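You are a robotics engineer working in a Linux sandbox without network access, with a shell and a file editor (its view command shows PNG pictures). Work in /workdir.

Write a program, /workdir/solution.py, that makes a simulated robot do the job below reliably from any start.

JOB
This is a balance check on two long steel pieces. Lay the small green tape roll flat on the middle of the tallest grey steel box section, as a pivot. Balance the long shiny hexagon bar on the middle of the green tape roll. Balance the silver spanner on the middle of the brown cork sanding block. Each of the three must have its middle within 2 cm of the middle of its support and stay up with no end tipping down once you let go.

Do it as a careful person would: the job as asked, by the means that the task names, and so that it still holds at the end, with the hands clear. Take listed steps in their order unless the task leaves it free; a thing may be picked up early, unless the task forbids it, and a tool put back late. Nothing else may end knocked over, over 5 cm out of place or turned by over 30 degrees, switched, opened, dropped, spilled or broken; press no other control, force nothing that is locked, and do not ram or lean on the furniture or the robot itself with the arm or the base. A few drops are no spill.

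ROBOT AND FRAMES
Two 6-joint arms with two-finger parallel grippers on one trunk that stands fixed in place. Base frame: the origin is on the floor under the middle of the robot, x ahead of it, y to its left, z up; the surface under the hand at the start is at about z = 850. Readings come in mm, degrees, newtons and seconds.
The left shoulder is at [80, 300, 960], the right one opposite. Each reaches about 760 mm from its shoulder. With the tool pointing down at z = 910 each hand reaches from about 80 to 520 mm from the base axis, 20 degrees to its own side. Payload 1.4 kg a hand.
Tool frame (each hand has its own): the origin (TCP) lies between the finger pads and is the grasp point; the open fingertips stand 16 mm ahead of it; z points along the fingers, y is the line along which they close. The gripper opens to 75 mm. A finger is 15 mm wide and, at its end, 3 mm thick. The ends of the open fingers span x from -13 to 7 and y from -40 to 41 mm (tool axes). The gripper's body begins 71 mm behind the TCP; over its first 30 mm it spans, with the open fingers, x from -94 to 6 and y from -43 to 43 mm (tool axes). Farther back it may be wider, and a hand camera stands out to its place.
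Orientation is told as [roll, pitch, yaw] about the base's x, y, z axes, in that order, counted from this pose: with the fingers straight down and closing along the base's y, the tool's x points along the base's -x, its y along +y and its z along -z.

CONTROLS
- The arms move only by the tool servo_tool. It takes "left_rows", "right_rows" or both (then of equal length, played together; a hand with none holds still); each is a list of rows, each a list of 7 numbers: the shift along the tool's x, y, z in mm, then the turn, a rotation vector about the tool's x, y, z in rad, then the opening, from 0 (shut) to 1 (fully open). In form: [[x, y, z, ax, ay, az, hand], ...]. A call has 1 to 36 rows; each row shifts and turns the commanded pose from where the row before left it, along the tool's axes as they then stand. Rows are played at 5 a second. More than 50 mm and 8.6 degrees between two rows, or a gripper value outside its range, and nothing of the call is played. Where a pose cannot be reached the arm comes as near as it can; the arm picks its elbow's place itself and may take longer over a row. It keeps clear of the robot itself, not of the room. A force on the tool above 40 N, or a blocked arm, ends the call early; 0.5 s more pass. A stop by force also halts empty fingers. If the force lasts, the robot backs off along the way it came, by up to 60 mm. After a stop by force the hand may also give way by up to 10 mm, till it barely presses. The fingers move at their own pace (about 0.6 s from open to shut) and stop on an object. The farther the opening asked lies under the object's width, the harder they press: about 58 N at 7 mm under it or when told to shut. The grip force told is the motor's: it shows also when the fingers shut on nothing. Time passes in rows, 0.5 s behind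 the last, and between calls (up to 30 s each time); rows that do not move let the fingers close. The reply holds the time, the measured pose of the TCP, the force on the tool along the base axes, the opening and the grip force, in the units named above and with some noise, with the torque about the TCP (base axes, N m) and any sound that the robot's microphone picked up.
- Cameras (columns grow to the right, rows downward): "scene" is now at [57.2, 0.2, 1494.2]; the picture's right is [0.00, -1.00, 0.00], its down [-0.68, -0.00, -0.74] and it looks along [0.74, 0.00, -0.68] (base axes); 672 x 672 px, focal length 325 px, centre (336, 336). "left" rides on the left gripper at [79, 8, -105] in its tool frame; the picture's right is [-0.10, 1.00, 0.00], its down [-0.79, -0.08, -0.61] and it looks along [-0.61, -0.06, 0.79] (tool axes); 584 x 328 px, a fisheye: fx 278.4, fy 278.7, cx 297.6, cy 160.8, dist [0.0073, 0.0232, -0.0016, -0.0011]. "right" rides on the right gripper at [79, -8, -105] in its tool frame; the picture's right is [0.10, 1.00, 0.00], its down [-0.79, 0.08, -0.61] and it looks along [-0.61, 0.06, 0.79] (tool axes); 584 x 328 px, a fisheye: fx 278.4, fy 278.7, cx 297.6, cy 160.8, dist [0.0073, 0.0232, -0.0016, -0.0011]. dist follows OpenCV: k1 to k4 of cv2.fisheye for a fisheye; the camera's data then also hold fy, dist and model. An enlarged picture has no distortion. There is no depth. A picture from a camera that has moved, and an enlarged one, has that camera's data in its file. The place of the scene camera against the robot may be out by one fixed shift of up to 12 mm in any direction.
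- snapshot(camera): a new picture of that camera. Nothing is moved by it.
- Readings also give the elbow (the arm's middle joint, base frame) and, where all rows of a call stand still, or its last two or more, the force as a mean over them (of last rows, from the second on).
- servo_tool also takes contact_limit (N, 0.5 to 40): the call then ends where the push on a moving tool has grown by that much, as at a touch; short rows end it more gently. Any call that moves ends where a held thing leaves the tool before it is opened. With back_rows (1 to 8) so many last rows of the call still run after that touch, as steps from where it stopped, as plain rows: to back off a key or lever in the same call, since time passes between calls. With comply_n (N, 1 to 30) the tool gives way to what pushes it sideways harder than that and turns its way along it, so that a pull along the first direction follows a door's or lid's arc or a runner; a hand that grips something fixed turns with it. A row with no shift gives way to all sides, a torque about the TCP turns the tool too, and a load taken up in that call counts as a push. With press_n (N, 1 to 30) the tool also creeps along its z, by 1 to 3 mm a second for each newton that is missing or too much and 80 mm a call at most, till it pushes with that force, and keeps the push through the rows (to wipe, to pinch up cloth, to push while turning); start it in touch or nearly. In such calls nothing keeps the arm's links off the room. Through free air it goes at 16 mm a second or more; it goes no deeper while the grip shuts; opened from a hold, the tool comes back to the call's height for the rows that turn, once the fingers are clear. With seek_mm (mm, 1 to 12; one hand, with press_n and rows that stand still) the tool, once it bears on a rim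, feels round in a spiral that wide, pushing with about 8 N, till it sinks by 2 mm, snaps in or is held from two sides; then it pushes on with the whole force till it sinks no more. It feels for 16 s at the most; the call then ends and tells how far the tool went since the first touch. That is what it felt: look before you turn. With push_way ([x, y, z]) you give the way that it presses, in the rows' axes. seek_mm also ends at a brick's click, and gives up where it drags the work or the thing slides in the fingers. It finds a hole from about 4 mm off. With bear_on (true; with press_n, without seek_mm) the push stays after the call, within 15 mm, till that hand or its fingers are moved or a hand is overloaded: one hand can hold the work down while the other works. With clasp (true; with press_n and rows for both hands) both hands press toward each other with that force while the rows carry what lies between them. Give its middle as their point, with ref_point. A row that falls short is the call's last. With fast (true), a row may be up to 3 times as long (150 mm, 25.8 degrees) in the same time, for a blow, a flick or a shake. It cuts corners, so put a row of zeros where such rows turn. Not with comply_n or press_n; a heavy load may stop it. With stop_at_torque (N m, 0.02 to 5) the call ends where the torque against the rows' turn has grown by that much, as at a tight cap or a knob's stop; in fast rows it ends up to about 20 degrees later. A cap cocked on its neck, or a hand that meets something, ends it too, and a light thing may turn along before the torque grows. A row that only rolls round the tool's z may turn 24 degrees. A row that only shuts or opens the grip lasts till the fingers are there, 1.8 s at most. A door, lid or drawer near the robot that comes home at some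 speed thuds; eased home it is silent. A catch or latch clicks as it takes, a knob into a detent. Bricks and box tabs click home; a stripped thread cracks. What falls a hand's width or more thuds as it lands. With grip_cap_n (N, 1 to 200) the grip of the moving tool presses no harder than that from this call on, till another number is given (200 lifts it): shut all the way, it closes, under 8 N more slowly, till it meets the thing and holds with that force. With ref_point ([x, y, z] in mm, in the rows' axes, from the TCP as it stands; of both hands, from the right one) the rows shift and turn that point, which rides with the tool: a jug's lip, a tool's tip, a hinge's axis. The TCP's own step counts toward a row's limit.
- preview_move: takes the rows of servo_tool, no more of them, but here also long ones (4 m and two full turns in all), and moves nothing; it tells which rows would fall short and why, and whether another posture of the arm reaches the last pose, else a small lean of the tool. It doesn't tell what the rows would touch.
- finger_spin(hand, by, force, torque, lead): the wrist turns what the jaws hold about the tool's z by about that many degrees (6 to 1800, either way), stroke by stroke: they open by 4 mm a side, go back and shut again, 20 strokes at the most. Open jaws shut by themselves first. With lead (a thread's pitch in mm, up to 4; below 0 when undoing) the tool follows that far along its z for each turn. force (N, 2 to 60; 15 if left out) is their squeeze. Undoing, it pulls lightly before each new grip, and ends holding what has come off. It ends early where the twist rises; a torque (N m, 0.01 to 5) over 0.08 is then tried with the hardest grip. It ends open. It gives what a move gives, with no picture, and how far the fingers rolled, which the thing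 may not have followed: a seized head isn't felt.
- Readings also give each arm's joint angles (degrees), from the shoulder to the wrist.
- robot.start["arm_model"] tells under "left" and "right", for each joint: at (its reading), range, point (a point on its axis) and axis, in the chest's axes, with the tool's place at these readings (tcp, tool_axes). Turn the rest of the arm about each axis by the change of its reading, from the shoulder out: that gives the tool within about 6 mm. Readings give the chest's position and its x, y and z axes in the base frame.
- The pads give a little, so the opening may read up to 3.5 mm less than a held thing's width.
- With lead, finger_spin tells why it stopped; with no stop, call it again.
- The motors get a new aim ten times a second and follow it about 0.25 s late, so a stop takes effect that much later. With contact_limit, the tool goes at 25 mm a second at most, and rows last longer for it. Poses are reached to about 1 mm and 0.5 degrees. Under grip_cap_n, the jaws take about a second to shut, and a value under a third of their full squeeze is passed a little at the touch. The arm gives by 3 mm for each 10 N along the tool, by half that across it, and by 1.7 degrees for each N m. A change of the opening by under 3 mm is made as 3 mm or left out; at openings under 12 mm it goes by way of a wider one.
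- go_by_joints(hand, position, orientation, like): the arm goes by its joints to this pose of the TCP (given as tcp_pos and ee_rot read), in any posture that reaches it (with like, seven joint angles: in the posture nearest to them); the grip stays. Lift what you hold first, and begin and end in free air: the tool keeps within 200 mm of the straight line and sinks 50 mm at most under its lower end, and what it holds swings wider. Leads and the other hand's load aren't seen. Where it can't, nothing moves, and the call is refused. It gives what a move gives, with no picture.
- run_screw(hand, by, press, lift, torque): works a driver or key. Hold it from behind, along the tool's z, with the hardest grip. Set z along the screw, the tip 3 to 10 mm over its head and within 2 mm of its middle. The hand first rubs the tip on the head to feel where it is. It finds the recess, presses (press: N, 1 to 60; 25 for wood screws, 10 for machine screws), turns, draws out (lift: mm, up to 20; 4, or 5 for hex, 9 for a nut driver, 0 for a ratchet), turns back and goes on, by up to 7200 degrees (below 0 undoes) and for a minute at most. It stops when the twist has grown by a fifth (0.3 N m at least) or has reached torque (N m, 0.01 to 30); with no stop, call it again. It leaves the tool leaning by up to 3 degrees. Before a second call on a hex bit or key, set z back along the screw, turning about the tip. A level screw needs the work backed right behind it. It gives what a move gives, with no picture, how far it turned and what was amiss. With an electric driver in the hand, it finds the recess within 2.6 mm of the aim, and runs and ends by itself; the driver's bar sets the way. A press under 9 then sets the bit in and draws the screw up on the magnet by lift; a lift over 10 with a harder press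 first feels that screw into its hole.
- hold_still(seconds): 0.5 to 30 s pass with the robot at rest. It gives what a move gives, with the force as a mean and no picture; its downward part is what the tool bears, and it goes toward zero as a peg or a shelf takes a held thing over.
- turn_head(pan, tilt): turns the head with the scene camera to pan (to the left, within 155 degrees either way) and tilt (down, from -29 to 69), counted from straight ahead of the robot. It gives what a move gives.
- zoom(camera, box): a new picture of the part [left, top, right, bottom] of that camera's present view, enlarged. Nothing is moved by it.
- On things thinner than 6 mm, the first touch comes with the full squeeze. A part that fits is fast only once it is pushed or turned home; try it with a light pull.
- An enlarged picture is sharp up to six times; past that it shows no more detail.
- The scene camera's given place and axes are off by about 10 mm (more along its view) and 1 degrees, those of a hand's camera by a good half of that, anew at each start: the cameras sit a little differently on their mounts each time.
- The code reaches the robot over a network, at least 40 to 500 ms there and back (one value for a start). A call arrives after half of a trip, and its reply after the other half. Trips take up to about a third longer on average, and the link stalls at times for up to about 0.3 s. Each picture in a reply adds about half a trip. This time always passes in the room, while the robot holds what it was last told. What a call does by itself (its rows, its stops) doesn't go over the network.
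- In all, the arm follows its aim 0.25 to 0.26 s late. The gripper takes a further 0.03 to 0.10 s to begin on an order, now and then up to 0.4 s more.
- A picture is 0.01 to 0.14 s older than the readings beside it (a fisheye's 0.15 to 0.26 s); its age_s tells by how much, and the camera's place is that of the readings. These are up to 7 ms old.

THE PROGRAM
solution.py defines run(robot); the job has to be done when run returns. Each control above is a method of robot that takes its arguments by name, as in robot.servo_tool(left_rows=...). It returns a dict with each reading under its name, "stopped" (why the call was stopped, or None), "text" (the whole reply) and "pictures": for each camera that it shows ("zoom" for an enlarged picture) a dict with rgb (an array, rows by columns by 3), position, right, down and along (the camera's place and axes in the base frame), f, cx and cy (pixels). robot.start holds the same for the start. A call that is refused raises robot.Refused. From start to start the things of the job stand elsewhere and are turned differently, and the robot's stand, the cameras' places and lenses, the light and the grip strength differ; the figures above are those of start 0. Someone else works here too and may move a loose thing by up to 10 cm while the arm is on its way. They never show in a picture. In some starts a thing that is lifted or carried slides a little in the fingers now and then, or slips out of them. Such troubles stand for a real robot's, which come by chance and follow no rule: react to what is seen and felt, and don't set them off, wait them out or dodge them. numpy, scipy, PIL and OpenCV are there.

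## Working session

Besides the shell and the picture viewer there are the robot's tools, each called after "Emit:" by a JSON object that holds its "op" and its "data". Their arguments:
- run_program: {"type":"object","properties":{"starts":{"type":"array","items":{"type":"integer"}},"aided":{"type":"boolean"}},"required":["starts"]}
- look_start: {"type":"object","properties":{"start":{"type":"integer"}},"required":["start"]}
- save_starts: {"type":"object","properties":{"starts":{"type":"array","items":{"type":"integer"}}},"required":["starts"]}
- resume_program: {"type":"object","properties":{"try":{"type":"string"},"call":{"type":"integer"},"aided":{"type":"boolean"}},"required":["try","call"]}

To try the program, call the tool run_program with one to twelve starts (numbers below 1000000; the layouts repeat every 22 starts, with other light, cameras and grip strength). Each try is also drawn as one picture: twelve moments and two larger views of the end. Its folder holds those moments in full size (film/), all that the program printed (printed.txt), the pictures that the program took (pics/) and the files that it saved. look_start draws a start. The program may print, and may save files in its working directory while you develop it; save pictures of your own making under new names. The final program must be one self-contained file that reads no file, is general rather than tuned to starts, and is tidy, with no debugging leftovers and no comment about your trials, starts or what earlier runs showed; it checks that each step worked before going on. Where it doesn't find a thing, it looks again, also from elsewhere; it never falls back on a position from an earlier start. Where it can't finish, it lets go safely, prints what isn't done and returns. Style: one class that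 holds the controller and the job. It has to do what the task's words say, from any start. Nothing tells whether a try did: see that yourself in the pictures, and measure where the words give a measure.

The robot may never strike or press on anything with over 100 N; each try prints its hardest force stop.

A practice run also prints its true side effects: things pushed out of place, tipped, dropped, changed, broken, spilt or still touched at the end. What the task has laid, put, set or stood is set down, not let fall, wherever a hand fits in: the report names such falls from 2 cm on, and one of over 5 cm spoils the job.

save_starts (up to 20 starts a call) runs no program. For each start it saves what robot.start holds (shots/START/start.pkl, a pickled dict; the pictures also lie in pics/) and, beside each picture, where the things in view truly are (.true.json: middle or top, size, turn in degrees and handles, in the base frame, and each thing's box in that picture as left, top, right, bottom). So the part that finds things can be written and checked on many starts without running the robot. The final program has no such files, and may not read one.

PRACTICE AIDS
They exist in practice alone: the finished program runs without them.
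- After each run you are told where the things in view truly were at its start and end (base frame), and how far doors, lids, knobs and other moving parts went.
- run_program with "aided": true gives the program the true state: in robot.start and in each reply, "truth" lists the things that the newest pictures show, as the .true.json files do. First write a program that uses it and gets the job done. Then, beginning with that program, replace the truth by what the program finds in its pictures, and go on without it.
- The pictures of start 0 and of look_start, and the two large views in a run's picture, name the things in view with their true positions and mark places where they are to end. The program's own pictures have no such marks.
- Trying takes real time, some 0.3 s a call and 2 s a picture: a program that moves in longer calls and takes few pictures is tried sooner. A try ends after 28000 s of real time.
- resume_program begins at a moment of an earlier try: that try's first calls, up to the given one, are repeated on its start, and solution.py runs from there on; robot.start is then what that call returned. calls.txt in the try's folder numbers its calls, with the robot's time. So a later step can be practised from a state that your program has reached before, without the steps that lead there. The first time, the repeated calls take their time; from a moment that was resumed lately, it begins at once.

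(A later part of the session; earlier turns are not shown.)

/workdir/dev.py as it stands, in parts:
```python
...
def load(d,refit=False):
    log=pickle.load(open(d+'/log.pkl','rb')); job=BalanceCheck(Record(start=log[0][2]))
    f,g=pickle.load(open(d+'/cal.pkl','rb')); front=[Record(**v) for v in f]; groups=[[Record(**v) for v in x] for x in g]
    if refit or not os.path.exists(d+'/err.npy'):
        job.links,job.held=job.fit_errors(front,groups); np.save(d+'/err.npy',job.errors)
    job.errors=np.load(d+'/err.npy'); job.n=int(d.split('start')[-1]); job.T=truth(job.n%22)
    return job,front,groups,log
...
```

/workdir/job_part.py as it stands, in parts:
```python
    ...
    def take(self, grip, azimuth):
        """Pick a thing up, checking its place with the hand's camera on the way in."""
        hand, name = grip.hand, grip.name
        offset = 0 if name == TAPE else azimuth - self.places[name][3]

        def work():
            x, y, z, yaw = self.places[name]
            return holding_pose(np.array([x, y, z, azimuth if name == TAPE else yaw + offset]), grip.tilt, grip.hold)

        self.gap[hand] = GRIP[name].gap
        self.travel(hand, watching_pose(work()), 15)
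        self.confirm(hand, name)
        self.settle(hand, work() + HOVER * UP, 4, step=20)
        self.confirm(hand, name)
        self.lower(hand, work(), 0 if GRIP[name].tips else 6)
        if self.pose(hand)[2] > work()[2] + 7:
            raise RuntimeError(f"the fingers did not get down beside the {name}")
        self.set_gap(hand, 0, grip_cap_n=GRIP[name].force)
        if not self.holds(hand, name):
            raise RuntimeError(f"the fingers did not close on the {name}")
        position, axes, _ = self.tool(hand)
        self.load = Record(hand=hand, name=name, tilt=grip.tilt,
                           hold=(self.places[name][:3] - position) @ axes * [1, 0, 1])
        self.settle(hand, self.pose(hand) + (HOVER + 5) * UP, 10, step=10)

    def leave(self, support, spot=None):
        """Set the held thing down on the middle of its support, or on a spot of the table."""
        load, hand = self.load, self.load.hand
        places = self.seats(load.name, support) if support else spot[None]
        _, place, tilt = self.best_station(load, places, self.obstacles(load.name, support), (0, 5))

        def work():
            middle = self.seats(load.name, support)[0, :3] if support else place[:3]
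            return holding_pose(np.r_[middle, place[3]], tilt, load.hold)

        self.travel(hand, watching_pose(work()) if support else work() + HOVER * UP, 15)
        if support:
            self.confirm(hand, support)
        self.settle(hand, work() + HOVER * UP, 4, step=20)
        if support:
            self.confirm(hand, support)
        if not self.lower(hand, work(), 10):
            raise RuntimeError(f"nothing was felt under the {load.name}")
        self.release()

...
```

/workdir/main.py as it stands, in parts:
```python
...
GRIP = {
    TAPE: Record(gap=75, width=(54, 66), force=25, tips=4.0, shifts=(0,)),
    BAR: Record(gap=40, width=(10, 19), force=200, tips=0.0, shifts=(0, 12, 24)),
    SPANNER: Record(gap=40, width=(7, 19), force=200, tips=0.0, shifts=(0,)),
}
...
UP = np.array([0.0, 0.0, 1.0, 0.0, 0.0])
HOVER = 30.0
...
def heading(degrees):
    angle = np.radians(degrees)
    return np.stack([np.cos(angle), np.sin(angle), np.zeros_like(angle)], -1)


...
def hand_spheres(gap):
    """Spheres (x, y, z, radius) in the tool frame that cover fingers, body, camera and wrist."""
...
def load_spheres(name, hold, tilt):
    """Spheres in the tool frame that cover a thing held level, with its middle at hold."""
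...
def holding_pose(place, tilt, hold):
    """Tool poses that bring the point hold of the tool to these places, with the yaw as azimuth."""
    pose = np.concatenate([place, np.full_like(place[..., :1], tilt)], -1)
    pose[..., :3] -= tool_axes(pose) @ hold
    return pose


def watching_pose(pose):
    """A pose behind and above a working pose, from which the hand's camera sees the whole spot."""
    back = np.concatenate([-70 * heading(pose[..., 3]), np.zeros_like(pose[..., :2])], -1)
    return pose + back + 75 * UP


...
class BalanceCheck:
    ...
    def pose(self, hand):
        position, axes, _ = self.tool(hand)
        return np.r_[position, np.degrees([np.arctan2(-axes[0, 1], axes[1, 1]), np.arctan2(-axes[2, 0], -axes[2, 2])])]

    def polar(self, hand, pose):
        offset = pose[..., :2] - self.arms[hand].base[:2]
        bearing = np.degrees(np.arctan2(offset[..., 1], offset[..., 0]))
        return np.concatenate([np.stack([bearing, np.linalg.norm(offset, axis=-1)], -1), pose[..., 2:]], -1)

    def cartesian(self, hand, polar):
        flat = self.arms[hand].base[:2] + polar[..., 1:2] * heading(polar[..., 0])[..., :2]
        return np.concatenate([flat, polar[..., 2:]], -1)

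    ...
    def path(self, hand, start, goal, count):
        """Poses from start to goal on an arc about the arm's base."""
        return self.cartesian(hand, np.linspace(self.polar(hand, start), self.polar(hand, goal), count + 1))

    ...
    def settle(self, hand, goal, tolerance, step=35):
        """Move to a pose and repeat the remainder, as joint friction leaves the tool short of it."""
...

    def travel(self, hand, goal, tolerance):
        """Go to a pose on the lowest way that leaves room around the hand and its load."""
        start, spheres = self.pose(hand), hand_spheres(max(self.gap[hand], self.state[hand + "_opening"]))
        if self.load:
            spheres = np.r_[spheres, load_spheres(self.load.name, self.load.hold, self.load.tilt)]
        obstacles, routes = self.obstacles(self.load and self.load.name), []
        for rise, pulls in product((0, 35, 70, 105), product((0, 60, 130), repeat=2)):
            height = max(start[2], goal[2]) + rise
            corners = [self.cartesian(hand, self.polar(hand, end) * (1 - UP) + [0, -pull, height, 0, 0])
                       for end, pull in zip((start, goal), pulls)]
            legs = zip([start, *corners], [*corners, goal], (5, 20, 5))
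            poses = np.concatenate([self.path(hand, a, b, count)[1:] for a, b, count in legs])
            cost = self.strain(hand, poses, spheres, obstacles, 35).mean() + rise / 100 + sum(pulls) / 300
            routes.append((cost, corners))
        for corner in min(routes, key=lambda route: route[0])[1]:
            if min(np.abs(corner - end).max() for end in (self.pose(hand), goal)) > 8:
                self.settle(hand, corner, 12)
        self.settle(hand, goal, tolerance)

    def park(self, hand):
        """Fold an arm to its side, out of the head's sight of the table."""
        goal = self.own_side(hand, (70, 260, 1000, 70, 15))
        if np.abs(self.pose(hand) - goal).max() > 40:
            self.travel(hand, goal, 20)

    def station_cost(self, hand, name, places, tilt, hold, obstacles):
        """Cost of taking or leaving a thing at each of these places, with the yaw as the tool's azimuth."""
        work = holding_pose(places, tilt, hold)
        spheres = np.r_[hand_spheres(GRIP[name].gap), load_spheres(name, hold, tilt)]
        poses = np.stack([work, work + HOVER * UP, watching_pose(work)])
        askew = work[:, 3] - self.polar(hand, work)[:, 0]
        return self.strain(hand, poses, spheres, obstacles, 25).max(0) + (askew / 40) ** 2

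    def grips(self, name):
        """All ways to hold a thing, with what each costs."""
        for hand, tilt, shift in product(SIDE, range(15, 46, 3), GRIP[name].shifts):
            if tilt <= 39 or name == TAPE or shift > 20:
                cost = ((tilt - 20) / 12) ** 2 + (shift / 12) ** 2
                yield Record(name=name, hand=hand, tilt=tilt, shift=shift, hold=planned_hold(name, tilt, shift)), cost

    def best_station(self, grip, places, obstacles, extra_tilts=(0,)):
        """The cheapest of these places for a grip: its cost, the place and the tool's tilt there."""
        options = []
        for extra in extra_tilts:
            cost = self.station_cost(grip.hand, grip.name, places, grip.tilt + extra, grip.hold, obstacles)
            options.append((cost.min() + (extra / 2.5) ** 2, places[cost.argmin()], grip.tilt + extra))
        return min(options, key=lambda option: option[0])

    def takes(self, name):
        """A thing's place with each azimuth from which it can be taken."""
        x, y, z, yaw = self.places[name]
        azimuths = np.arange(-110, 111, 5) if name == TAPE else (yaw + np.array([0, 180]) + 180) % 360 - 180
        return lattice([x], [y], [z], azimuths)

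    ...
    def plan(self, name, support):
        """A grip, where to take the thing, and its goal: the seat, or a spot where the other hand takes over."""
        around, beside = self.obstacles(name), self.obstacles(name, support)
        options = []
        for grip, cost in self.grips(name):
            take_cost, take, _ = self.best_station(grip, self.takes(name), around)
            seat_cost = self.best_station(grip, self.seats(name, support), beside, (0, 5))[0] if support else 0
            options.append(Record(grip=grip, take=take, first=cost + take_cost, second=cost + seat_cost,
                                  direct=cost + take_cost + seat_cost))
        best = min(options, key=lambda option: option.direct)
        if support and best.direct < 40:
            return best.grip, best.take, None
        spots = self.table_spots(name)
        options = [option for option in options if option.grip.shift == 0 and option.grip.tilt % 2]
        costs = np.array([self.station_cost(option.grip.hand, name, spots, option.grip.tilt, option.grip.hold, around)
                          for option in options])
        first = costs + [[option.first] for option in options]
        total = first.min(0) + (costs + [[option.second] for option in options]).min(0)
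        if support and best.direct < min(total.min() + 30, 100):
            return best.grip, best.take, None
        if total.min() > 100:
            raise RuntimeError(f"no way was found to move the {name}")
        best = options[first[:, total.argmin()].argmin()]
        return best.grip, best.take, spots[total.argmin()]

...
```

```bash
cd /workdir; for d in runs/009*; do echo $d; cat $d/out.txt; done
```

```text
runs/009_start112
tape roll right tilt 21 shift 0 az -10 spot None
   lower False [-0.1 -0.8 -0.1 -0.1  0.3] n 6 Fz [1.7, 1.7, 1.5, 2.1, 2.9]
   inhand tape roll [-1.2  4.3 -0. ] 2 59.4
   inhand tape roll [-1.2  2.7  0.7] 1 59.4
   lower True [ 1.1  0.1 -0.3  0.2  0.5] n 9 Fz [1.6, 0.7, 5.1, 5.5, 7.8]
  result [2. 5. 0.]
hexagon bar right tilt 30 shift 0 az 0 spot None
   lower True [-1.2  0.8  4.9  0.3  0.3] n 9 Fz [5.4, 6.0, 6.7, 5.1, 5.8]
   inhand hexagon bar [-2.7  4.1  1.5] 2 13.6
   inhand hexagon bar [-3.   2.7  2.5] 1 13.3
   lower True [1.7 0.9 1.  0.2 0.5] n 8 Fz [-1.5, 0.5, 1.9, 3.6, 3.7]
  result [ 4.   8.  -0.5]
spanner left tilt 21 shift 0 az 0 spot None
   lower True [0.4 0.8 0.2 0.1 0. ] n 10 Fz [4.9, 4.5, 7.5, 10.1, 12.8]
   inhand spanner [ 0.1 -0.6  1.1] 0 12.5
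   inhand spanner [-0.3 -0.6  0.8] 2 12.5
   lower True [ 2.8 -0.5  0.   0.   0.8] n 9 Fz [0.1, 2.3, 3.4, 5.0, 5.5]
  result [ 3. -2. -2.]
runs/009_start113
tape roll right tilt 30 shift 0 az 0 spot None
   lower False [-0.6  0.5  0.3  0.  -0. ] n 6 Fz [1.5, 1.6, 1.6, 1.9, 2.2]
   inhand tape roll [ 1.4 -1.3 -1.4] 1 59.5
   inhand tape roll [ 5.3  2.1 -2.9] 0 59.5
   lower True [ 0.8 -0.2  0.6 -0.2  0.2] n 6 Fz [3.0, -0.4, 3.5, 2.8, 5.0]
  result [-3.  0.  0.]
SETBACK no way was found to move the hexagon bar
  result [ 83.  271.4 -98.5]
SETBACK no way was found to move the hexagon bar
  result [ 83.  271.4 -98.5]
SETBACK no way was found to move the hexagon bar
  result [ 83.  271.4 -98.5]
SETBACK no way was found to move the hexagon bar
  result [ 83.  271.4 -98.5]
spanner right tilt 27 shift 0 az 0 spot None
   lower True [ 1.1 -0.3 -0.2 -0.   0.1] n 10 Fz [2.6, 4.6, 5.1, 5.4, 6.5]
   inhand spanner [ 2.8  1.  -0.3] 2 12.4
   inhand spanner [5.6 5.1 0.2] 2 12.4
   lower True [ 2.   2.9  1.8 -0.2  0.7] n 6 Fz [1.5, 0.4, 2.5, 2.4, 3.5]
  result [-2.  3. -2.]
runs/009_start114
tape roll right tilt 21 shift 0 az 15 spot None
   lower False [-0.9  0.8  0.4  0.2  0.1] n 6 Fz [1.9, 2.6, 2.4, 1.7, 1.1]
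   inhand tape roll [-1.4  1.6  0.5] 1 60.1
   inhand tape roll [-0.9  1.4  0.8] 1 60.1
   lower True [ 3.3  0.4  1.  -0.1  0.3] n 7 Fz [4.0, 2.0, 4.5, 5.1, 5.9]
  result [5. 1. 0.]
hexagon bar right tilt 24 shift 0 az 0 spot None
   lower True [0.2 2.1 1.3 0.  0.2] n 9 Fz [1.4, 0.6, 2.5, 3.0, 5.0]
   inhand hexagon bar [-1.1  0.5  0.8] 1 13.7
   inhand hexagon bar [-0.9  1.3  0.7] 1 13.7
   lower True [ 4.4 -1.2  1.1 -0.1  0.4] n 7 Fz [0.7, 0.4, 0.5, 1.0, 1.3]
  result [ 6.   4.  -0.5]
spanner left tilt 27 shift 0 az 0 spot None
   lower True [0.1 0.1 3.9 0.  0.5] n 7 Fz [1.2, 1.0, 3.0, 2.7, 5.9]
   inhand spanner [-0.8 -2.3 -0. ] 1 12.5
   inhand spanner [-0.8 -0.3  0.4] 1 12.5
   lower True [ 3.1 -0.5 -1.  -0.2  0.7] n 9 Fz [1.0, 0.6, 1.2, 2.6, 2.3]
  result [ 4. -1. -2.]
```

```bash
cd /workdir && python - <<'E'
s=open('main.py').read()
a=s.index("    def travel(self, hand, goal, tolerance):"); b=s.index("    def park(self, hand):")
s=s[:a]+'''    def best_route(self, hand, routes):
        """Of routes, each a cost and a list of corners, the corners of the one with the least strain."""
        start, spheres = self.pose(hand), hand_spheres(max(self.gap[hand], self.state[hand + "_opening"]))
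        if self.load:
            spheres = np.r_[spheres, load_spheres(self.load.name, self.load.hold, self.load.tilt)]
        obstacles = self.obstacles(self.load and self.load.name)

        def total(route):
            cost, corners = route
            legs = np.array([self.path(hand, a, b, 16)[1:] for a, b in zip([start, *corners], corners)])
            strain = self.strain(hand, legs, spheres, obstacles, 35)
            return cost + strain.mean() + strain.max() / 2

        return min(routes, key=total)[1]

    def travel(self, hand, goal, tolerance):
        """Go to a pose on the lowest way that leaves room around the hand and its load."""
        start, routes = self.pose(hand), []
        for rise, pulls in product((0, 35, 70, 105), product((0, 60, 130), repeat=2)):
            height = max(start[2], goal[2]) + rise
            corners = [self.cartesian(hand, self.polar(hand, end) * (1 - UP) + [0, -pull, height, 0, 0])
                       for end, pull in zip((start, goal), pulls)]
            routes.append((rise / 100 + sum(pulls) / 300, [*corners, goal]))
        for corner in self.best_route(hand, routes)[:-1]:
            if min(np.abs(corner - end).max() for end in (self.pose(hand), goal)) > 8:
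                self.settle(hand, corner, 12)
        self.settle(hand, goal, tolerance)

    def lift(self, hand):
        """Raise the load; where something hangs over it, draw it out low first."""
        low = self.pose(hand) + 16 * UP
        routes = [(0, [low + 20 * UP])]
        for way, length in product((180, 90, -90), (60, 110)):
            aside = low + np.r_[length * heading(low[3] + way), 0, 0]
            routes.append((6 + length / 100, [low, aside, aside + 25 * UP]))
        for corner in self.best_route(hand, routes):
            self.settle(hand, corner, 7, step=10)

'''+s[b:]
a=s.index("    def station_cost("); b=s.index("    def grips(self, name):")
s=s[:a]+'''    def station_cost(self, grip, places, tilt, obstacles, loaded):
        """Cost of coming to each of these places, empty or loaded, with the yaw as the tool's azimuth."""
        work, spheres = holding_pose(places, tilt, grip.hold), hand_spheres(GRIP[grip.name].gap)
        if loaded:
            spheres = np.r_[spheres, load_spheres(grip.name, grip.hold, grip.tilt)]
        poses = np.stack([work, work + HOVER * UP, watching_pose(work)])
        askew = work[:, 3] - self.polar(grip.hand, work)[:, 0]
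        return self.strain(grip.hand, poses, spheres, obstacles, 25).max(0) + (askew / 40) ** 2

'''+s[b:]
s=s.replace('''    def best_station(self, grip, places, obstacles, extra_tilts=(0,)):''','''    def best_station(self, grip, places, obstacles, loaded):''')
s=s.replace('''        for extra in extra_tilts:
            cost = self.station_cost(grip.hand, grip.name, places, grip.tilt + extra, grip.hold, obstacles)''','''        for extra in (0, 5) if loaded else (0,):
            cost = self.station_cost(grip, places, grip.tilt + extra, obstacles, loaded)''')
s=s.replace("self.takes(name), around)","self.takes(name), around, False)").replace("beside, (0, 5))","beside, True)")
s=s.replace('''np.array([self.station_cost(option.grip.hand, name, spots, option.grip.tilt, option.grip.hold, around)
                          for option in options])''','''np.array([self.station_cost(option.grip, spots, option.grip.tilt, around, True) for option in options])''')
open('main.py','w').write(s)
s=open('job_part.py').read()
s=s.replace("self.settle(hand, self.pose(hand) + (HOVER + 5) * UP, 10, step=10)","self.lift(hand)").replace("support), (0, 5))","support), True)")
open('job_part.py','w').write(s)
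E
cat main.py job_part.py hooks_aid.py > solution.py; python -c "import solution"
```

```text
(no output)
```

Emit:
{"op": "run_program", "data": {"starts": [135,115,116,117,118,119,120,121,122,123], "aided": true}}

```text
start 135: the program ran to its end; ended at 307 s after 222 calls; force stops 0; side effects: none; picture: runs/010_start135/film.png
truly, at the start (base frame, mm): insulating tape middle [447.0, -294.0, 859.0], turned 134.0 degrees; tall box section middle [598.0, -425.0, 890.0], turned 132.0 degrees; spanner middle [469.0, -71.0, 854.0], turned 0.0 degrees; sanding block middle [426.0, 137.0, 865.0], turned 10.0 degrees; hexagon bar middle [676.0, -156.0, 858.0], turned 0.0 degrees; square tube middle [700.0, -310.0, 870.0], turned -90.0 degrees; black tube clamp pad middle [746.0, 250.0, 951.0], slid to 0.0 (shut -10.0, open 48.0); black tube clamp head middle [744.0, 250.0, 995.0], turned to 0.0 degrees (shut -170.0, open 170.0); yellow arm clamp pad middle [749.0, -150.0, 912.0], slid to 0.0 (shut -20.0, open 48.0); black tube clamp screw middle [739.0, 250.0, 1127.0], turned to 0.0 degrees (shut -900.0, open 4320.0); locking bolt head middle [800.0, -450.0, 882.0], turned to 0.0 degrees (shut 0.0, open 360.0); yellow arm clamp screw middle [743.0, -150.0, 1097.0], turned to 0.0 degrees (shut -1800.0, open 4320.0)
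truly, at the end (base frame, mm): insulating tape middle [596.0, -423.0, 939.0], turned 101.0 degrees; tall box section middle [598.0, -425.0, 890.0], turned 132.0 degrees; spanner middle [430.0, 140.0, 882.0], turned 51.0 degrees; sanding block middle [428.0, 136.0, 865.0], turned 10.0 degrees; hexagon bar middle [605.0, -428.0, 956.0], turned -15.0 degrees
truly, parts that move: black tube clamp pad slides from -10 (shut) to 48 (open) mm: 0 at the start, 0 to 0 on the way, 0 at the end; black tube clamp head turns from -170 (shut) to 170 (open) degrees: 0 at the start, 0 to 0 on the way, 0 at the end; yellow arm clamp pad slides from -20 (shut) to 48 (open) mm: 0 at the start, 0 to 0 on the way, 0 at the end; black tube clamp screw turns from -900 (shut) to 4320 (open) degrees: 0 at the start, 0 to 0 on the way, 0 at the end; locking bolt head turns from 0 (shut) to 360 (open) degrees: 0 at the start, 0 to 0 on the way, 0 at the end; yellow arm clamp screw turns from -1800 (shut) to 4320 (open) degrees: 0 at the start, 0 to 0 on the way, 0 at the end; black tube clamp arm slides from -106 (shut) to 64 (open) mm: 0 at the start, 0 to 0 on the way, 0 at the end; yellow arm clamp arm slides from -88 (shut) to 64 (open) mm: -0 at the start, -0 to -0 on the way, -0 at the end
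['tape roll moved 92', 4.3, 10.4, 4.5]

start 115: the program ran to its end; ended at 391 s after 282 calls; force stops 0; side effects: spanner tipped; picture: runs/010_start115/film.png
truly, at the start (base frame, mm): insulating tape middle [370.0, 5.0, 859.0], turned -143.0 degrees; tall box section middle [475.0, -151.0, 890.0], turned 50.0 degrees; spanner middle [415.0, 346.0, 854.0], turned 0.0 degrees; sanding block middle [541.0, 482.0, 865.0], turned 74.0 degrees; hexagon bar middle [356.0, 147.0, 858.0], turned 0.0 degrees; square tube middle [600.0, -310.0, 870.0], turned -90.0 degrees; black tube clamp pad middle [646.0, 250.0, 951.0], slid to 0.0 (shut -10.0, open 48.0); black tube clamp head middle [644.0, 250.0, 995.0], turned to 0.0 degrees (shut -170.0, open 170.0); yellow arm clamp pad middle [649.0, -150.0, 912.0], slid to 0.0 (shut -20.0, open 48.0); locking bolt head middle [700.0, -450.0, 882.0], turned to 0.0 degrees (shut 0.0, open 360.0); black tube clamp screw middle [639.0, 250.0, 1127.0], turned to 0.0 degrees (shut -900.0, open 4320.0); yellow arm clamp screw middle [643.0, -150.0, 1097.0], turned to 0.0 degrees (shut -1800.0, open 4320.0); yellow arm clamp arm middle [724.0, -150.0, 969.0], slid to -0.0 (shut -88.0, open 64.0); angle stop middle [713.0, -450.0, 937.0], turned 0.0 degrees; scale stop middle [700.0, 550.0, 862.0], turned -90.0 degrees; wide box section middle [700.0, 50.0, 870.0], turned -90.0 degrees
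truly, at the end (base frame, mm): insulating tape middle [476.0, -147.0, 939.0], turned -173.0 degrees; tall box section middle [475.0, -151.0, 890.0], turned 50.0 degrees; spanner middle [544.0, 481.0, 882.0], turned 19.0 degrees; sanding block middle [541.0, 482.0, 865.0], turned 74.0 degrees; hexagon bar middle [478.0, -138.0, 956.0], turned 20.0 degrees
truly, parts that move: black tube clamp pad slides from -10 (shut) to 48 (open) mm: 0 at the start, 0 to 0 on the way, 0 at the end; black tube clamp head turns from -170 (shut) to 170 (open) degrees: 0 at the start, 0 to 0 on the way, 0 at the end; yellow arm clamp pad slides from -20 (shut) to 48 (open) mm: 0 at the start, 0 to 0 on the way, 0 at the end; locking bolt head turns from 0 (shut) to 360 (open) degrees: 0 at the start, 0 to 0 on the way, -0 at the end; black tube clamp screw turns from -900 (shut) to 4320 (open) degrees: 0 at the start, 0 to 0 on the way, 0 at the end; yellow arm clamp screw turns from -1800 (shut) to 4320 (open) degrees: 0 at the start, 0 to 0 on the way, 0 at the end; yellow arm clamp arm slides from -88 (shut) to 64 (open) mm: -0 at the start, -0 to -0 on the way, -0 at the end; black tube clamp arm slides from -106 (shut) to 64 (open) mm: 0 at the start, 0 to 0 on the way, 0 at the end
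[4.1, 9.2, 'the spanner left the fingers', 'the spanner left the fingers', 'the spanner left the fingers', 3.2]

start 116: the program ran to its end; ended at 263 s after 234 calls; force stops 0; side effects: none; picture: runs/010_start116/film.png
truly, at the start (base frame, mm): insulating tape middle [456.0, -254.0, 859.0], turned 175.0 degrees; tall box section middle [564.0, -136.0, 890.0], turned 161.0 degrees; spanner middle [495.0, 23.0, 854.0], turned 0.0 degrees; sanding block middle [419.0, 166.0, 865.0], turned 17.0 degrees; hexagon bar middle [469.0, 73.0, 858.0], turned 0.0 degrees; square tube middle [650.0, -310.0, 870.0], turned -90.0 degrees; black tube clamp pad middle [696.0, 250.0, 951.0], slid to 0.0 (shut -10.0, open 48.0); black tube clamp head middle [694.0, 250.0, 995.0], turned to 0.0 degrees (shut -170.0, open 170.0); yellow arm clamp pad middle [699.0, -150.0, 912.0], slid to 0.0 (shut -20.0, open 48.0); black tube clamp screw middle [689.0, 250.0, 1127.0], turned to 0.0 degrees (shut -900.0, open 4320.0); locking bolt head middle [750.0, -450.0, 882.0], turned to 0.0 degrees (shut 0.0, open 360.0); yellow arm clamp screw middle [693.0, -150.0, 1097.0], turned to 0.0 degrees (shut -1800.0, open 4320.0); yellow arm clamp arm middle [774.0, -150.0, 969.0], slid to -0.0 (shut -88.0, open 64.0); angle stop middle [763.0, -450.0, 937.0], turned 0.0 degrees; wide box section middle [750.0, 50.0, 870.0], turned -90.0 degrees; scale stop middle [750.0, 550.0, 862.0], turned -90.0 degrees
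truly, at the end (base frame, mm): insulating tape middle [568.0, -133.0, 940.0], turned -163.0 degrees; tall box section middle [564.0, -136.0, 890.0], turned 161.0 degrees; spanner middle [422.0, 159.0, 882.0], turned -19.0 degrees; sanding block middle [418.0, 162.0, 865.0], turned 18.0 degrees; hexagon bar middle [570.0, -114.0, 956.0], turned 30.0 degrees
truly, parts that move: black tube clamp pad slides from -10 (shut) to 48 (open) mm: 0 at the start, 0 to 0 on the way, 0 at the end; black tube clamp head turns from -170 (shut) to 170 (open) degrees: 0 at the start, 0 to 0 on the way, 0 at the end; yellow arm clamp pad slides from -20 (shut) to 48 (open) mm: 0 at the start, 0 to 0 on the way, 0 at the end; black tube clamp screw turns from -900 (shut) to 4320 (open) degrees: 0 at the start, 0 to 0 on the way, 0 at the end; locking bolt head turns from 0 (shut) to 360 (open) degrees: 0 at the start, 0 to 0 on the way, 0 at the end; yellow arm clamp screw turns from -1800 (shut) to 4320 (open) degrees: 0 at the start, 0 to 0 on the way, 0 at the end; yellow arm clamp arm slides from -88 (shut) to 64 (open) mm: -0 at the start, -0 to -0 on the way, -0 at the end; black tube clamp arm slides from -106 (shut) to 64 (open) mm: 0 at the start, 0 to 0 on the way, 0 at the end
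[6.3, 'no way was found to move the hexagon bar', 'no way was found to move the hexagon bar', 'no way was found to move the hexagon bar', 5.0]

start 117: the program ran to its end; ended at 274 s after 220 calls; force stops 0; side effects: none; picture: runs/010_start117/film.png
truly, at the start (base frame, mm): insulating tape middle [536.0, -192.0, 859.0], turned -156.0 degrees; tall box section middle [569.0, -340.0, 890.0], turned 162.0 degrees; spanner middle [515.0, 126.0, 854.0], turned 0.0 degrees; sanding block middle [604.0, 303.0, 865.0], turned -159.0 degrees; hexagon bar middle [556.0, -80.0, 858.0], turned 0.0 degrees; yellow arm clamp pad middle [799.0, -350.0, 912.0], slid to 0.0 (shut -20.0, open 48.0); square tube middle [750.0, -510.0, 870.0], turned -90.0 degrees; marker pen middle [790.0, 510.0, 859.0], turned -20.0 degrees
truly, at the end (base frame, mm): insulating tape middle [576.0, -336.0, 939.0], turned -95.0 degrees; tall box section middle [569.0, -340.0, 890.0], turned 162.0 degrees; spanner middle [606.0, 307.0, 882.0], turned 2.0 degrees; sanding block middle [604.0, 303.0, 865.0], turned -159.0 degrees; hexagon bar middle [577.0, -328.0, 956.0], turned -5.0 degrees
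truly, parts that move: yellow arm clamp pad slides from -20 (shut) to 48 (open) mm: 0 at the start, 0 to 0 on the way, 0 at the end; yellow arm clamp screw turns from -1800 (shut) to 4320 (open) degrees: 0 at the start, 0 to 0 on the way, 0 at the end; black tube clamp head turns from -170 (shut) to 170 (open) degrees: 0 at the start, 0 to 0 on the way, 0 at the end; black tube clamp pad slides from -10 (shut) to 48 (open) mm: 0 at the start, 0 to 0 on the way, 0 at the end; black tube clamp screw turns from -900 (shut) to 4320 (open) degrees: 0 at the start, 0 to 0 on the way, 0 at the end; yellow arm clamp arm slides from -88 (shut) to 64 (open) mm: -0 at the start, -0 to -0 on the way, -0 at the end; locking bolt head turns from 0 (shut) to 360 (open) degrees: 0 at the start, 0 to 0 on the way, 0 at the end; black tube clamp arm slides from -106 (shut) to 64 (open) mm: 0 at the start, 0 to 0 on the way, 0 at the end
['tape roll moved 67', 8.1, 8.1, 4.5]

start 118: the program ran to its end; ended at 244 s after 214 calls; force stops 0; side effects: none; picture: runs/010_start118/film.png
truly, at the start (base frame, mm): insulating tape middle [488.0, -188.0, 859.0], turned 24.0 degrees; tall box section middle [540.0, -370.0, 890.0], turned 11.0 degrees; spanner middle [650.0, 135.0, 854.0], turned 0.0 degrees; sanding block middle [612.0, 331.0, 865.0], turned 52.0 degrees; hexagon bar middle [547.0, -21.0, 858.0], turned 0.0 degrees; black tube clamp pad middle [746.0, 300.0, 951.0], slid to 0.0 (shut -10.0, open 48.0); black tube clamp head middle [744.0, 300.0, 995.0], turned to 0.0 degrees (shut -170.0, open 170.0); square tube middle [700.0, -260.0, 870.0], turned -90.0 degrees; black tube clamp screw middle [739.0, 300.0, 1127.0], turned to 0.0 degrees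 (shut -900.0, open 4320.0)
truly, at the end (base frame, mm): insulating tape middle [481.0, -347.0, 939.0], turned 5.0 degrees; tall box section middle [480.0, -349.0, 890.0], turned 10.0 degrees; spanner middle [619.0, 330.0, 882.0], turned 6.0 degrees; sanding block middle [612.0, 331.0, 865.0], turned 52.0 degrees; hexagon bar middle [488.0, -341.0, 956.0], turned -9.0 degrees
truly, parts that move: black tube clamp pad slides from -10 (shut) to 48 (open) mm: 0 at the start, 0 to 0 on the way, 0 at the end; black tube clamp head turns from -170 (shut) to 170 (open) degrees: 0 at the start, 0 to 0 on the way, 0 at the end; black tube clamp screw turns from -900 (shut) to 4320 (open) degrees: 0 at the start, 0 to 0 on the way, 0 at the end; black tube clamp arm slides from -106 (shut) to 64 (open) mm: 0 at the start, 0 to 0 on the way, 0 at the end; yellow arm clamp screw turns from -1800 (shut) to 4320 (open) degrees: 0 at the start, 0 to 0 on the way, 0 at the end; yellow arm clamp pad slides from -20 (shut) to 48 (open) mm: 0 at the start, 0 to 0 on the way, 0 at the end; yellow arm clamp arm slides from -88 (shut) to 64 (open) mm: -0 at the start, -0 to -0 on the way, -0 at the end; locking bolt head turns from 0 (shut) to 360 (open) degrees: 0 at the start, 0 to 0 on the way, 0 at the end
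[2.2, 9.2, 7.1]

start 119: the program ran to its end; ended at 306 s after 222 calls; force stops 0; side effects: none; picture: runs/010_start119/film.png
truly, at the start (base frame, mm): insulating tape middle [385.0, -217.0, 859.0], turned -172.0 degrees; tall box section middle [490.0, -141.0, 890.0], turned -116.0 degrees; spanner middle [505.0, 186.0, 854.0], turned 0.0 degrees; sanding block middle [551.0, 271.0, 865.0], turned -148.0 degrees; hexagon bar middle [511.0, 27.0, 858.0], turned 0.0 degrees; square tube middle [650.0, -310.0, 870.0], turned -90.0 degrees; black tube clamp pad middle [696.0, 250.0, 951.0], slid to 0.0 (shut -10.0, open 48.0); black tube clamp head middle [694.0, 250.0, 995.0], turned to 0.0 degrees (shut -170.0, open 170.0); yellow arm clamp pad middle [699.0, -150.0, 912.0], slid to 0.0 (shut -20.0, open 48.0); black tube clamp screw middle [689.0, 250.0, 1127.0], turned to 0.0 degrees (shut -900.0, open 4320.0); locking bolt head middle [750.0, -450.0, 882.0], turned to 0.0 degrees (shut 0.0, open 360.0); yellow arm clamp screw middle [693.0, -150.0, 1097.0], turned to 0.0 degrees (shut -1800.0, open 4320.0); yellow arm clamp arm middle [774.0, -150.0, 969.0], slid to -0.0 (shut -88.0, open 64.0); angle stop middle [763.0, -450.0, 937.0], turned 0.0 degrees; wide box section middle [750.0, 50.0, 870.0], turned -90.0 degrees; scale stop middle [750.0, 550.0, 862.0], turned -90.0 degrees
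truly, at the end (base frame, mm): insulating tape middle [491.0, -135.0, 939.0], turned -153.0 degrees; tall box section middle [490.0, -141.0, 890.0], turned -116.0 degrees; spanner middle [558.0, 269.0, 883.0], turned -4.0 degrees; sanding block middle [551.0, 271.0, 865.0], turned -148.0 degrees; hexagon bar middle [493.0, -125.0, 956.0], turned 21.0 degrees
truly, parts that move: black tube clamp pad slides from -10 (shut) to 48 (open) mm: 0 at the start, 0 to 0 on the way, 0 at the end; black tube clamp head turns from -170 (shut) to 170 (open) degrees: 0 at the start, 0 to 0 on the way, 0 at the end; yellow arm clamp pad slides from -20 (shut) to 48 (open) mm: 0 at the start, 0 to 0 on the way, 0 at the end; black tube clamp screw turns from -900 (shut) to 4320 (open) degrees: 0 at the start, 0 to 0 on the way, 0 at the end; locking bolt head turns from 0 (shut) to 360 (open) degrees: 0 at the start, 0 to 0 on the way, 0 at the end; yellow arm clamp screw turns from -1800 (shut) to 4320 (open) degrees: 0 at the start, 0 to 0 on the way, 0 at the end; yellow arm clamp arm slides from -88 (shut) to 64 (open) mm: -0 at the start, -0 to -0 on the way, -0 at the end; black tube clamp arm slides from -106 (shut) to 64 (open) mm: 0 at the start, 0 to 0 on the way, 0 at the end
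['tape roll moved 99', 6.1, 10.2, 7.3]

start 120: the program ran to its end; ended at 283 s after 224 calls; force stops 0; side effects: none; picture: runs/010_start120/film.png
truly, at the start (base frame, mm): insulating tape middle [583.0, -153.0, 859.0], turned -8.0 degrees; tall box section middle [624.0, -345.0, 890.0], turned -83.0 degrees; spanner middle [631.0, 136.0, 854.0], turned 0.0 degrees; sanding block middle [469.0, 308.0, 865.0], turned 87.0 degrees; hexagon bar middle [532.0, -84.0, 858.0], turned 0.0 degrees; square tube middle [750.0, -410.0, 870.0], turned -90.0 degrees; yellow arm clamp pad middle [799.0, -250.0, 912.0], slid to 0.0 (shut -20.0, open 48.0); black tube clamp pad middle [796.0, 150.0, 951.0], slid to 0.0 (shut -10.0, open 48.0); black tube clamp head middle [794.0, 150.0, 995.0], turned to 0.0 degrees (shut -170.0, open 170.0)
truly, at the end (base frame, mm): insulating tape middle [628.0, -344.0, 939.0], turned -7.0 degrees; tall box section middle [624.0, -345.0, 890.0], turned -83.0 degrees; spanner middle [472.0, 308.0, 882.0], turned 0.0 degrees; sanding block middle [469.0, 305.0, 865.0], turned 87.0 degrees; hexagon bar middle [629.0, -339.0, 956.0], turned 29.0 degrees
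truly, parts that move: yellow arm clamp pad slides from -20 (shut) to 48 (open) mm: 0 at the start, 0 to 0 on the way, 0 at the end; black tube clamp pad slides from -10 (shut) to 48 (open) mm: 0 at the start, 0 to 0 on the way, 0 at the end; black tube clamp head turns from -170 (shut) to 170 (open) degrees: 0 at the start, 0 to 0 on the way, 0 at the end; black tube clamp screw turns from -900 (shut) to 4320 (open) degrees: 0 at the start, 0 to 0 on the way, 0 at the end; yellow arm clamp screw turns from -1800 (shut) to 4320 (open) degrees: 0 at the start, 0 to 0 on the way, 0 at the end; yellow arm clamp arm slides from -88 (shut) to 64 (open) mm: -0 at the start, -0 to -0 on the way, -0 at the end; locking bolt head turns from 0 (shut) to 360 (open) degrees: 0 at the start, 0 to 0 on the way, 0 at the end; black tube clamp arm slides from -106 (shut) to 64 (open) mm: 0 at the start, 0 to 0 on the way, 0 at the end
[3.2, 5.1, 4.3]

start 121: the program ran to its end; ended at 345 s after 238 calls; force stops 1, the hardest at 40 N; side effects: none; picture: runs/010_start121/film.png
truly, at the start (base frame, mm): insulating tape middle [425.0, -41.0, 859.0], turned -47.0 degrees; tall box section middle [550.0, -137.0, 890.0], turned 124.0 degrees; spanner middle [366.0, 274.0, 854.0], turned 0.0 degrees; sanding block middle [546.0, 446.0, 865.0], turned -82.0 degrees; hexagon bar middle [463.0, 164.0, 858.0], turned 0.0 degrees; square tube middle [600.0, -310.0, 870.0], turned -90.0 degrees; black tube clamp pad middle [646.0, 250.0, 951.0], slid to 0.0 (shut -10.0, open 48.0); black tube clamp head middle [644.0, 250.0, 995.0], turned to 0.0 degrees (shut -170.0, open 170.0); yellow arm clamp pad middle [649.0, -150.0, 912.0], slid to 0.0 (shut -20.0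, open 48.0); locking bolt head middle [700.0, -450.0, 882.0], turned to 0.0 degrees (shut 0.0, open 360.0); black tube clamp screw middle [639.0, 250.0, 1127.0], turned to 0.0 degrees (shut -900.0, open 4320.0); yellow arm clamp screw middle [643.0, -150.0, 1097.0], turned to 0.0 degrees (shut -1800.0, open 4320.0); yellow arm clamp arm middle [724.0, -150.0, 969.0], slid to -0.0 (shut -88.0, open 64.0); angle stop middle [713.0, -450.0, 937.0], turned 0.0 degrees; scale stop middle [700.0, 550.0, 862.0], turned -90.0 degrees; wide box section middle [700.0, 50.0, 870.0], turned -90.0 degrees
truly, at the end (base frame, mm): insulating tape middle [553.0, -133.0, 939.0], turned -47.0 degrees; tall box section middle [550.0, -137.0, 890.0], turned 124.0 degrees; spanner middle [546.0, 445.0, 882.0], turned 19.0 degrees; sanding block middle [546.0, 446.0, 865.0], turned -82.0 degrees; hexagon bar middle [555.0, -143.0, 956.0], turned -51.0 degrees
truly, parts that move: black tube clamp pad slides from -10 (shut) to 48 (open) mm: 0 at the start, 0 to 0 on the way, 0 at the end; black tube clamp head turns from -170 (shut) to 170 (open) degrees: 0 at the start, 0 to 0 on the way, 0 at the end; yellow arm clamp pad slides from -20 (shut) to 48 (open) mm: 0 at the start, 0 to 0 on the way, 0 at the end; locking bolt head turns from 0 (shut) to 360 (open) degrees: 0 at the start, 0 to 0 on the way, -0 at the end; black tube clamp screw turns from -900 (shut) to 4320 (open) degrees: 0 at the start, 0 to 0 on the way, 0 at the end; yellow arm clamp screw turns from -1800 (shut) to 4320 (open) degrees: 0 at the start, 0 to 0 on the way, 0 at the end; yellow arm clamp arm slides from -88 (shut) to 64 (open) mm: -0 at the start, -0 to -0 on the way, -0 at the end; black tube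 clamp arm slides from -106 (shut) to 64 (open) mm: 0 at the start, 0 to 0 on the way, 0 at the end
[6.1, 'the left arm was stopped: stopped in row 1 (left hand): the ', 10.2, 1.0]

start 122: the program ran to its end; ended at 276 s after 218 calls; force stops 0; side effects: none; picture: runs/010_start122/film.png
truly, at the start (base frame, mm): insulating tape middle [436.0, -91.0, 859.0], turned -113.0 degrees; tall box section middle [590.0, -56.0, 890.0], turned 101.0 degrees; spanner middle [394.0, 210.0, 854.0], turned 0.0 degrees; sanding block middle [536.0, 384.0, 865.0], turned 83.0 degrees; hexagon bar middle [525.0, 64.0, 858.0], turned 0.0 degrees; square tube middle [650.0, -310.0, 870.0], turned -90.0 degrees; black tube clamp pad middle [696.0, 250.0, 951.0], slid to 0.0 (shut -10.0, open 48.0); black tube clamp head middle [694.0, 250.0, 995.0], turned to 0.0 degrees (shut -170.0, open 170.0); yellow arm clamp pad middle [699.0, -150.0, 912.0], slid to 0.0 (shut -20.0, open 48.0); locking bolt head middle [750.0, -450.0, 882.0], turned to 0.0 degrees (shut 0.0, open 360.0); black tube clamp screw middle [689.0, 250.0, 1127.0], turned to 0.0 degrees (shut -900.0, open 4320.0); yellow arm clamp screw middle [693.0, -150.0, 1097.0], turned to 0.0 degrees (shut -1800.0, open 4320.0); yellow arm clamp arm middle [774.0, -150.0, 969.0], slid to -0.0 (shut -88.0, open 64.0); angle stop middle [763.0, -450.0, 937.0], turned 0.0 degrees; wide box section middle [750.0, 50.0, 870.0], turned -90.0 degrees; scale stop middle [750.0, 550.0, 862.0], turned -90.0 degrees
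truly, at the end (base frame, mm): insulating tape middle [586.0, -53.0, 939.0], turned -117.0 degrees; tall box section middle [590.0, -56.0, 890.0], turned 101.0 degrees; spanner middle [538.0, 382.0, 882.0], turned 12.0 degrees; sanding block middle [536.0, 384.0, 865.0], turned 83.0 degrees; hexagon bar middle [581.0, -45.0, 956.0], turned 25.0 degrees
truly, parts that move: black tube clamp pad slides from -10 (shut) to 48 (open) mm: 0 at the start, 0 to 0 on the way, 0 at the end; black tube clamp head turns from -170 (shut) to 170 (open) degrees: 0 at the start, 0 to 0 on the way, 0 at the end; yellow arm clamp pad slides from -20 (shut) to 48 (open) mm: 0 at the start, 0 to 0 on the way, 0 at the end; locking bolt head turns from 0 (shut) to 360 (open) degrees: 0 at the start, 0 to 0 on the way, 0 at the end; black tube clamp screw turns from -900 (shut) to 4320 (open) degrees: 0 at the start, 0 to 0 on the way, 0 at the end; yellow arm clamp screw turns from -1800 (shut) to 4320 (open) degrees: 0 at the start, 0 to 0 on the way, 0 at the end; yellow arm clamp arm slides from -88 (shut) to 64 (open) mm: -0 at the start, -0 to -0 on the way, -0 at the end; black tube clamp arm slides from -106 (shut) to 64 (open) mm: 0 at the start, 0 to 0 on the way, 0 at the end
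[5.0, 9.4, 2.8]

start 123: the program ran to its end; ended at 328 s after 212 calls; force stops 0; side effects: none; picture: runs/010_start123/film.png
truly, at the start (base frame, mm): insulating tape middle [448.0, -300.0, 859.0], turned 109.0 degrees; tall box section middle [566.0, -322.0, 890.0], turned 72.0 degrees; spanner middle [487.0, 226.0, 854.0], turned 0.0 degrees; sanding block middle [474.0, 338.0, 865.0], turned -112.0 degrees; hexagon bar middle [466.0, 36.0, 858.0], turned 0.0 degrees; black tube clamp pad middle [696.0, 350.0, 951.0], slid to 0.0 (shut -10.0, open 48.0); black tube clamp head middle [694.0, 350.0, 995.0], turned to 0.0 degrees (shut -170.0, open 170.0); black tube clamp screw middle [689.0, 350.0, 1127.0], turned to 0.0 degrees (shut -900.0, open 4320.0); wide box section middle [750.0, 150.0, 870.0], turned -90.0 degrees; black tube clamp arm middle [823.0, 350.0, 1000.0], slid to 0.0 (shut -106.0, open 64.0)
truly, at the end (base frame, mm): insulating tape middle [576.0, -318.0, 939.0], turned 104.0 degrees; tall box section middle [566.0, -322.0, 890.0], turned 72.0 degrees; spanner middle [475.0, 336.0, 882.0], turned 6.0 degrees; sanding block middle [474.0, 338.0, 865.0], turned -112.0 degrees; hexagon bar middle [576.0, -312.0, 956.0], turned -1.0 degrees
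truly, parts that move: black tube clamp pad slides from -10 (shut) to 48 (open) mm: 0 at the start, 0 to 0 on the way, 0 at the end; black tube clamp head turns from -170 (shut) to 170 (open) degrees: 0 at the start, 0 to 0 on the way, 0 at the end; black tube clamp screw turns from -900 (shut) to 4320 (open) degrees: 0 at the start, 0 to 0 on the way, 0 at the end; black tube clamp arm slides from -106 (shut) to 64 (open) mm: 0 at the start, 0 to 0 on the way, 0 at the end; yellow arm clamp screw turns from -1800 (shut) to 4320 (open) degrees: 0 at the start, 0 to 0 on the way, 0 at the end; yellow arm clamp pad slides from -20 (shut) to 48 (open) mm: 0 at the start, 0 to 0 on the way, 0 at the end; yellow arm clamp arm slides from -88 (shut) to 64 (open) mm: -0 at the start, -0 to -0 on the way, -0 at the end; locking bolt head turns from 0 (shut) to 360 (open) degrees: 0 at the start, 0 to 0 on the way, 0 at the end
[10.4, 6.0, 2.2]
```

```bash
cd /workdir; for d in runs/010*; do echo $d; grep -E "SETBACK|Error|False \[.*Fz.*zzz" $d/out.txt; grep -E "inhand" $d/out.txt | sed 's/   inhand //; s/hexagon //; s/ roll//; s/  */ /g' | tr '\n' ';'; echo; done
```

```text
runs/010_start115
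SETBACK the spanner left the fingers
SETBACK the spanner left the fingers
SETBACK the spanner left the fingers
tape [-0.1 4. -1.2] 1 59.8;tape [-0.4 4.8 -1.3] 0 59.8;bar [-1.7 3.8 -0.5] 1 13.6;bar [-1.5 2.7 -0.1] 1 13.6;spanner [-0.5 -1.8 1.1] 179 12.2;spanner [ 0.4 -1.6 1.5] 179 12.2;
runs/010_start116
SETBACK no way was found to move the hexagon bar
SETBACK no way was found to move the hexagon bar
SETBACK no way was found to move the hexagon bar
tape [-1.7 3.9 1.4] 1 59.9;tape [-1.6 3.2 1.6] 1 59.9;bar [-2.4 4.9 -0.2] 4 13.4;bar [-1.7 5.4 1.5] 4 13.4;spanner [-1.3 -2.6 0.8] 2 12.3;spanner [-1.6 -3. 0.2] 1 12.3;
runs/010_start117
SETBACK tape roll moved 67
tape [-0.4 4.5 1.4] 2 61.2;tape [-0.5 5.4 1.2] 1 61.2;bar [-0.3 3.8 -0.8] 1 13.5;bar [-0.4 4.6 0.4] 2 13.5;spanner [-0.3 1.4 1.4] 2 12.3;spanner [-1.3 2.4 2.1] 1 12.3;
runs/010_start118
tape [-1.1 4.2 -0.6] 1 60.4;tape [-0.3 4.4 -0.3] 0 60.4;bar [-2. 2.4 0.3] 2 13.3;bar [-1.3 3.4 -0.8] 2 13.3;spanner [ 0. -1.5 0.8] 2 12.4;spanner [ 0.2 -3. 0.9] 2 12.4;
runs/010_start119
SETBACK tape roll moved 99
tape [-2.4 3.8 1.3] 1 60.9;tape [-1.4 6. 1.7] 1 60.9;bar [-2.1 4.1 -0.2] 4 13.6;bar [-1.8 5.5 0.2] 2 13.6;spanner [-2.3 -0.3 4. ] 2 12.2;spanner [-1.3 0.2 3.4] 2 12.2;
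runs/010_start120
tape [ 2.4 -0.2 0.9] 5 59.4;tape [ 3.3 -1.2 1.5] 3 59.4;bar [1.4 0.5 3. ] 1 13.3;bar [ 1.6 -0.6 3.6] 3 13.3;spanner [ 1.4 -0.5 -1.9] 3 12.5;spanner [ 0.8 1.2 -2.2] 2 12.5;
runs/010_start121
SETBACK the left arm was stopped: stopped in row 1 (left hand): the force on the tool passed its limit at 40 N (the readings are from after the stop); the commanded pose is now the measured one
tape [-0.8 4.3 1.3] 1 61.2;tape [-0.8 5.9 0.9] 0 61.2;bar [-3.1 -4.6 7.2] 29 14.8;bar [-1.4 -4.9 8.4] 29 14.8;spanner [ 0.1 -0.9 -0.7] 1 12.5;spanner [ 0.2 -3. -0.6] 2 12.5;
runs/010_start122
tape [ 1. 7.1 -1.5] 2 60.7;tape [ 3. 5.9 -1.5] 0 60.7;bar [0.1 3.9 1.8] 3 13.4;bar [6.8 3.7 1.1] 2 13.4;spanner [ 0.2 -2.5 0.4] 1 12.3;spanner [ 0.1 -1.2 0.9] 2 12.3;
runs/010_start123
tape [-1.8 2.8 2.4] 1 59.3;tape [-1.7 1.2 2.5] 1 59.3;bar [-0.7 1.1 0.2] 1 13.5;bar [0.2 2.4 0.9] 1 13.5;spanner [-1.3 -2.2 1.5] 0 12.5;spanner [-0.2 -1.6 1.2] 1 12.5;
runs/010_start135
SETBACK tape roll moved 92
tape [ 1.9 0.4 -1.4] 1 60.9;tape [ 5.7 4.4 -1.8] 0 60.9;bar [-4.8 -0.8 4.7] 4 13.2;bar [-5.5 1. 4.5] 1 13.2;spanner [ 3. 0.1 -0.6] 2 12.3;spanner [ 2.7 -0.6 0.1] 2 12.3;
```

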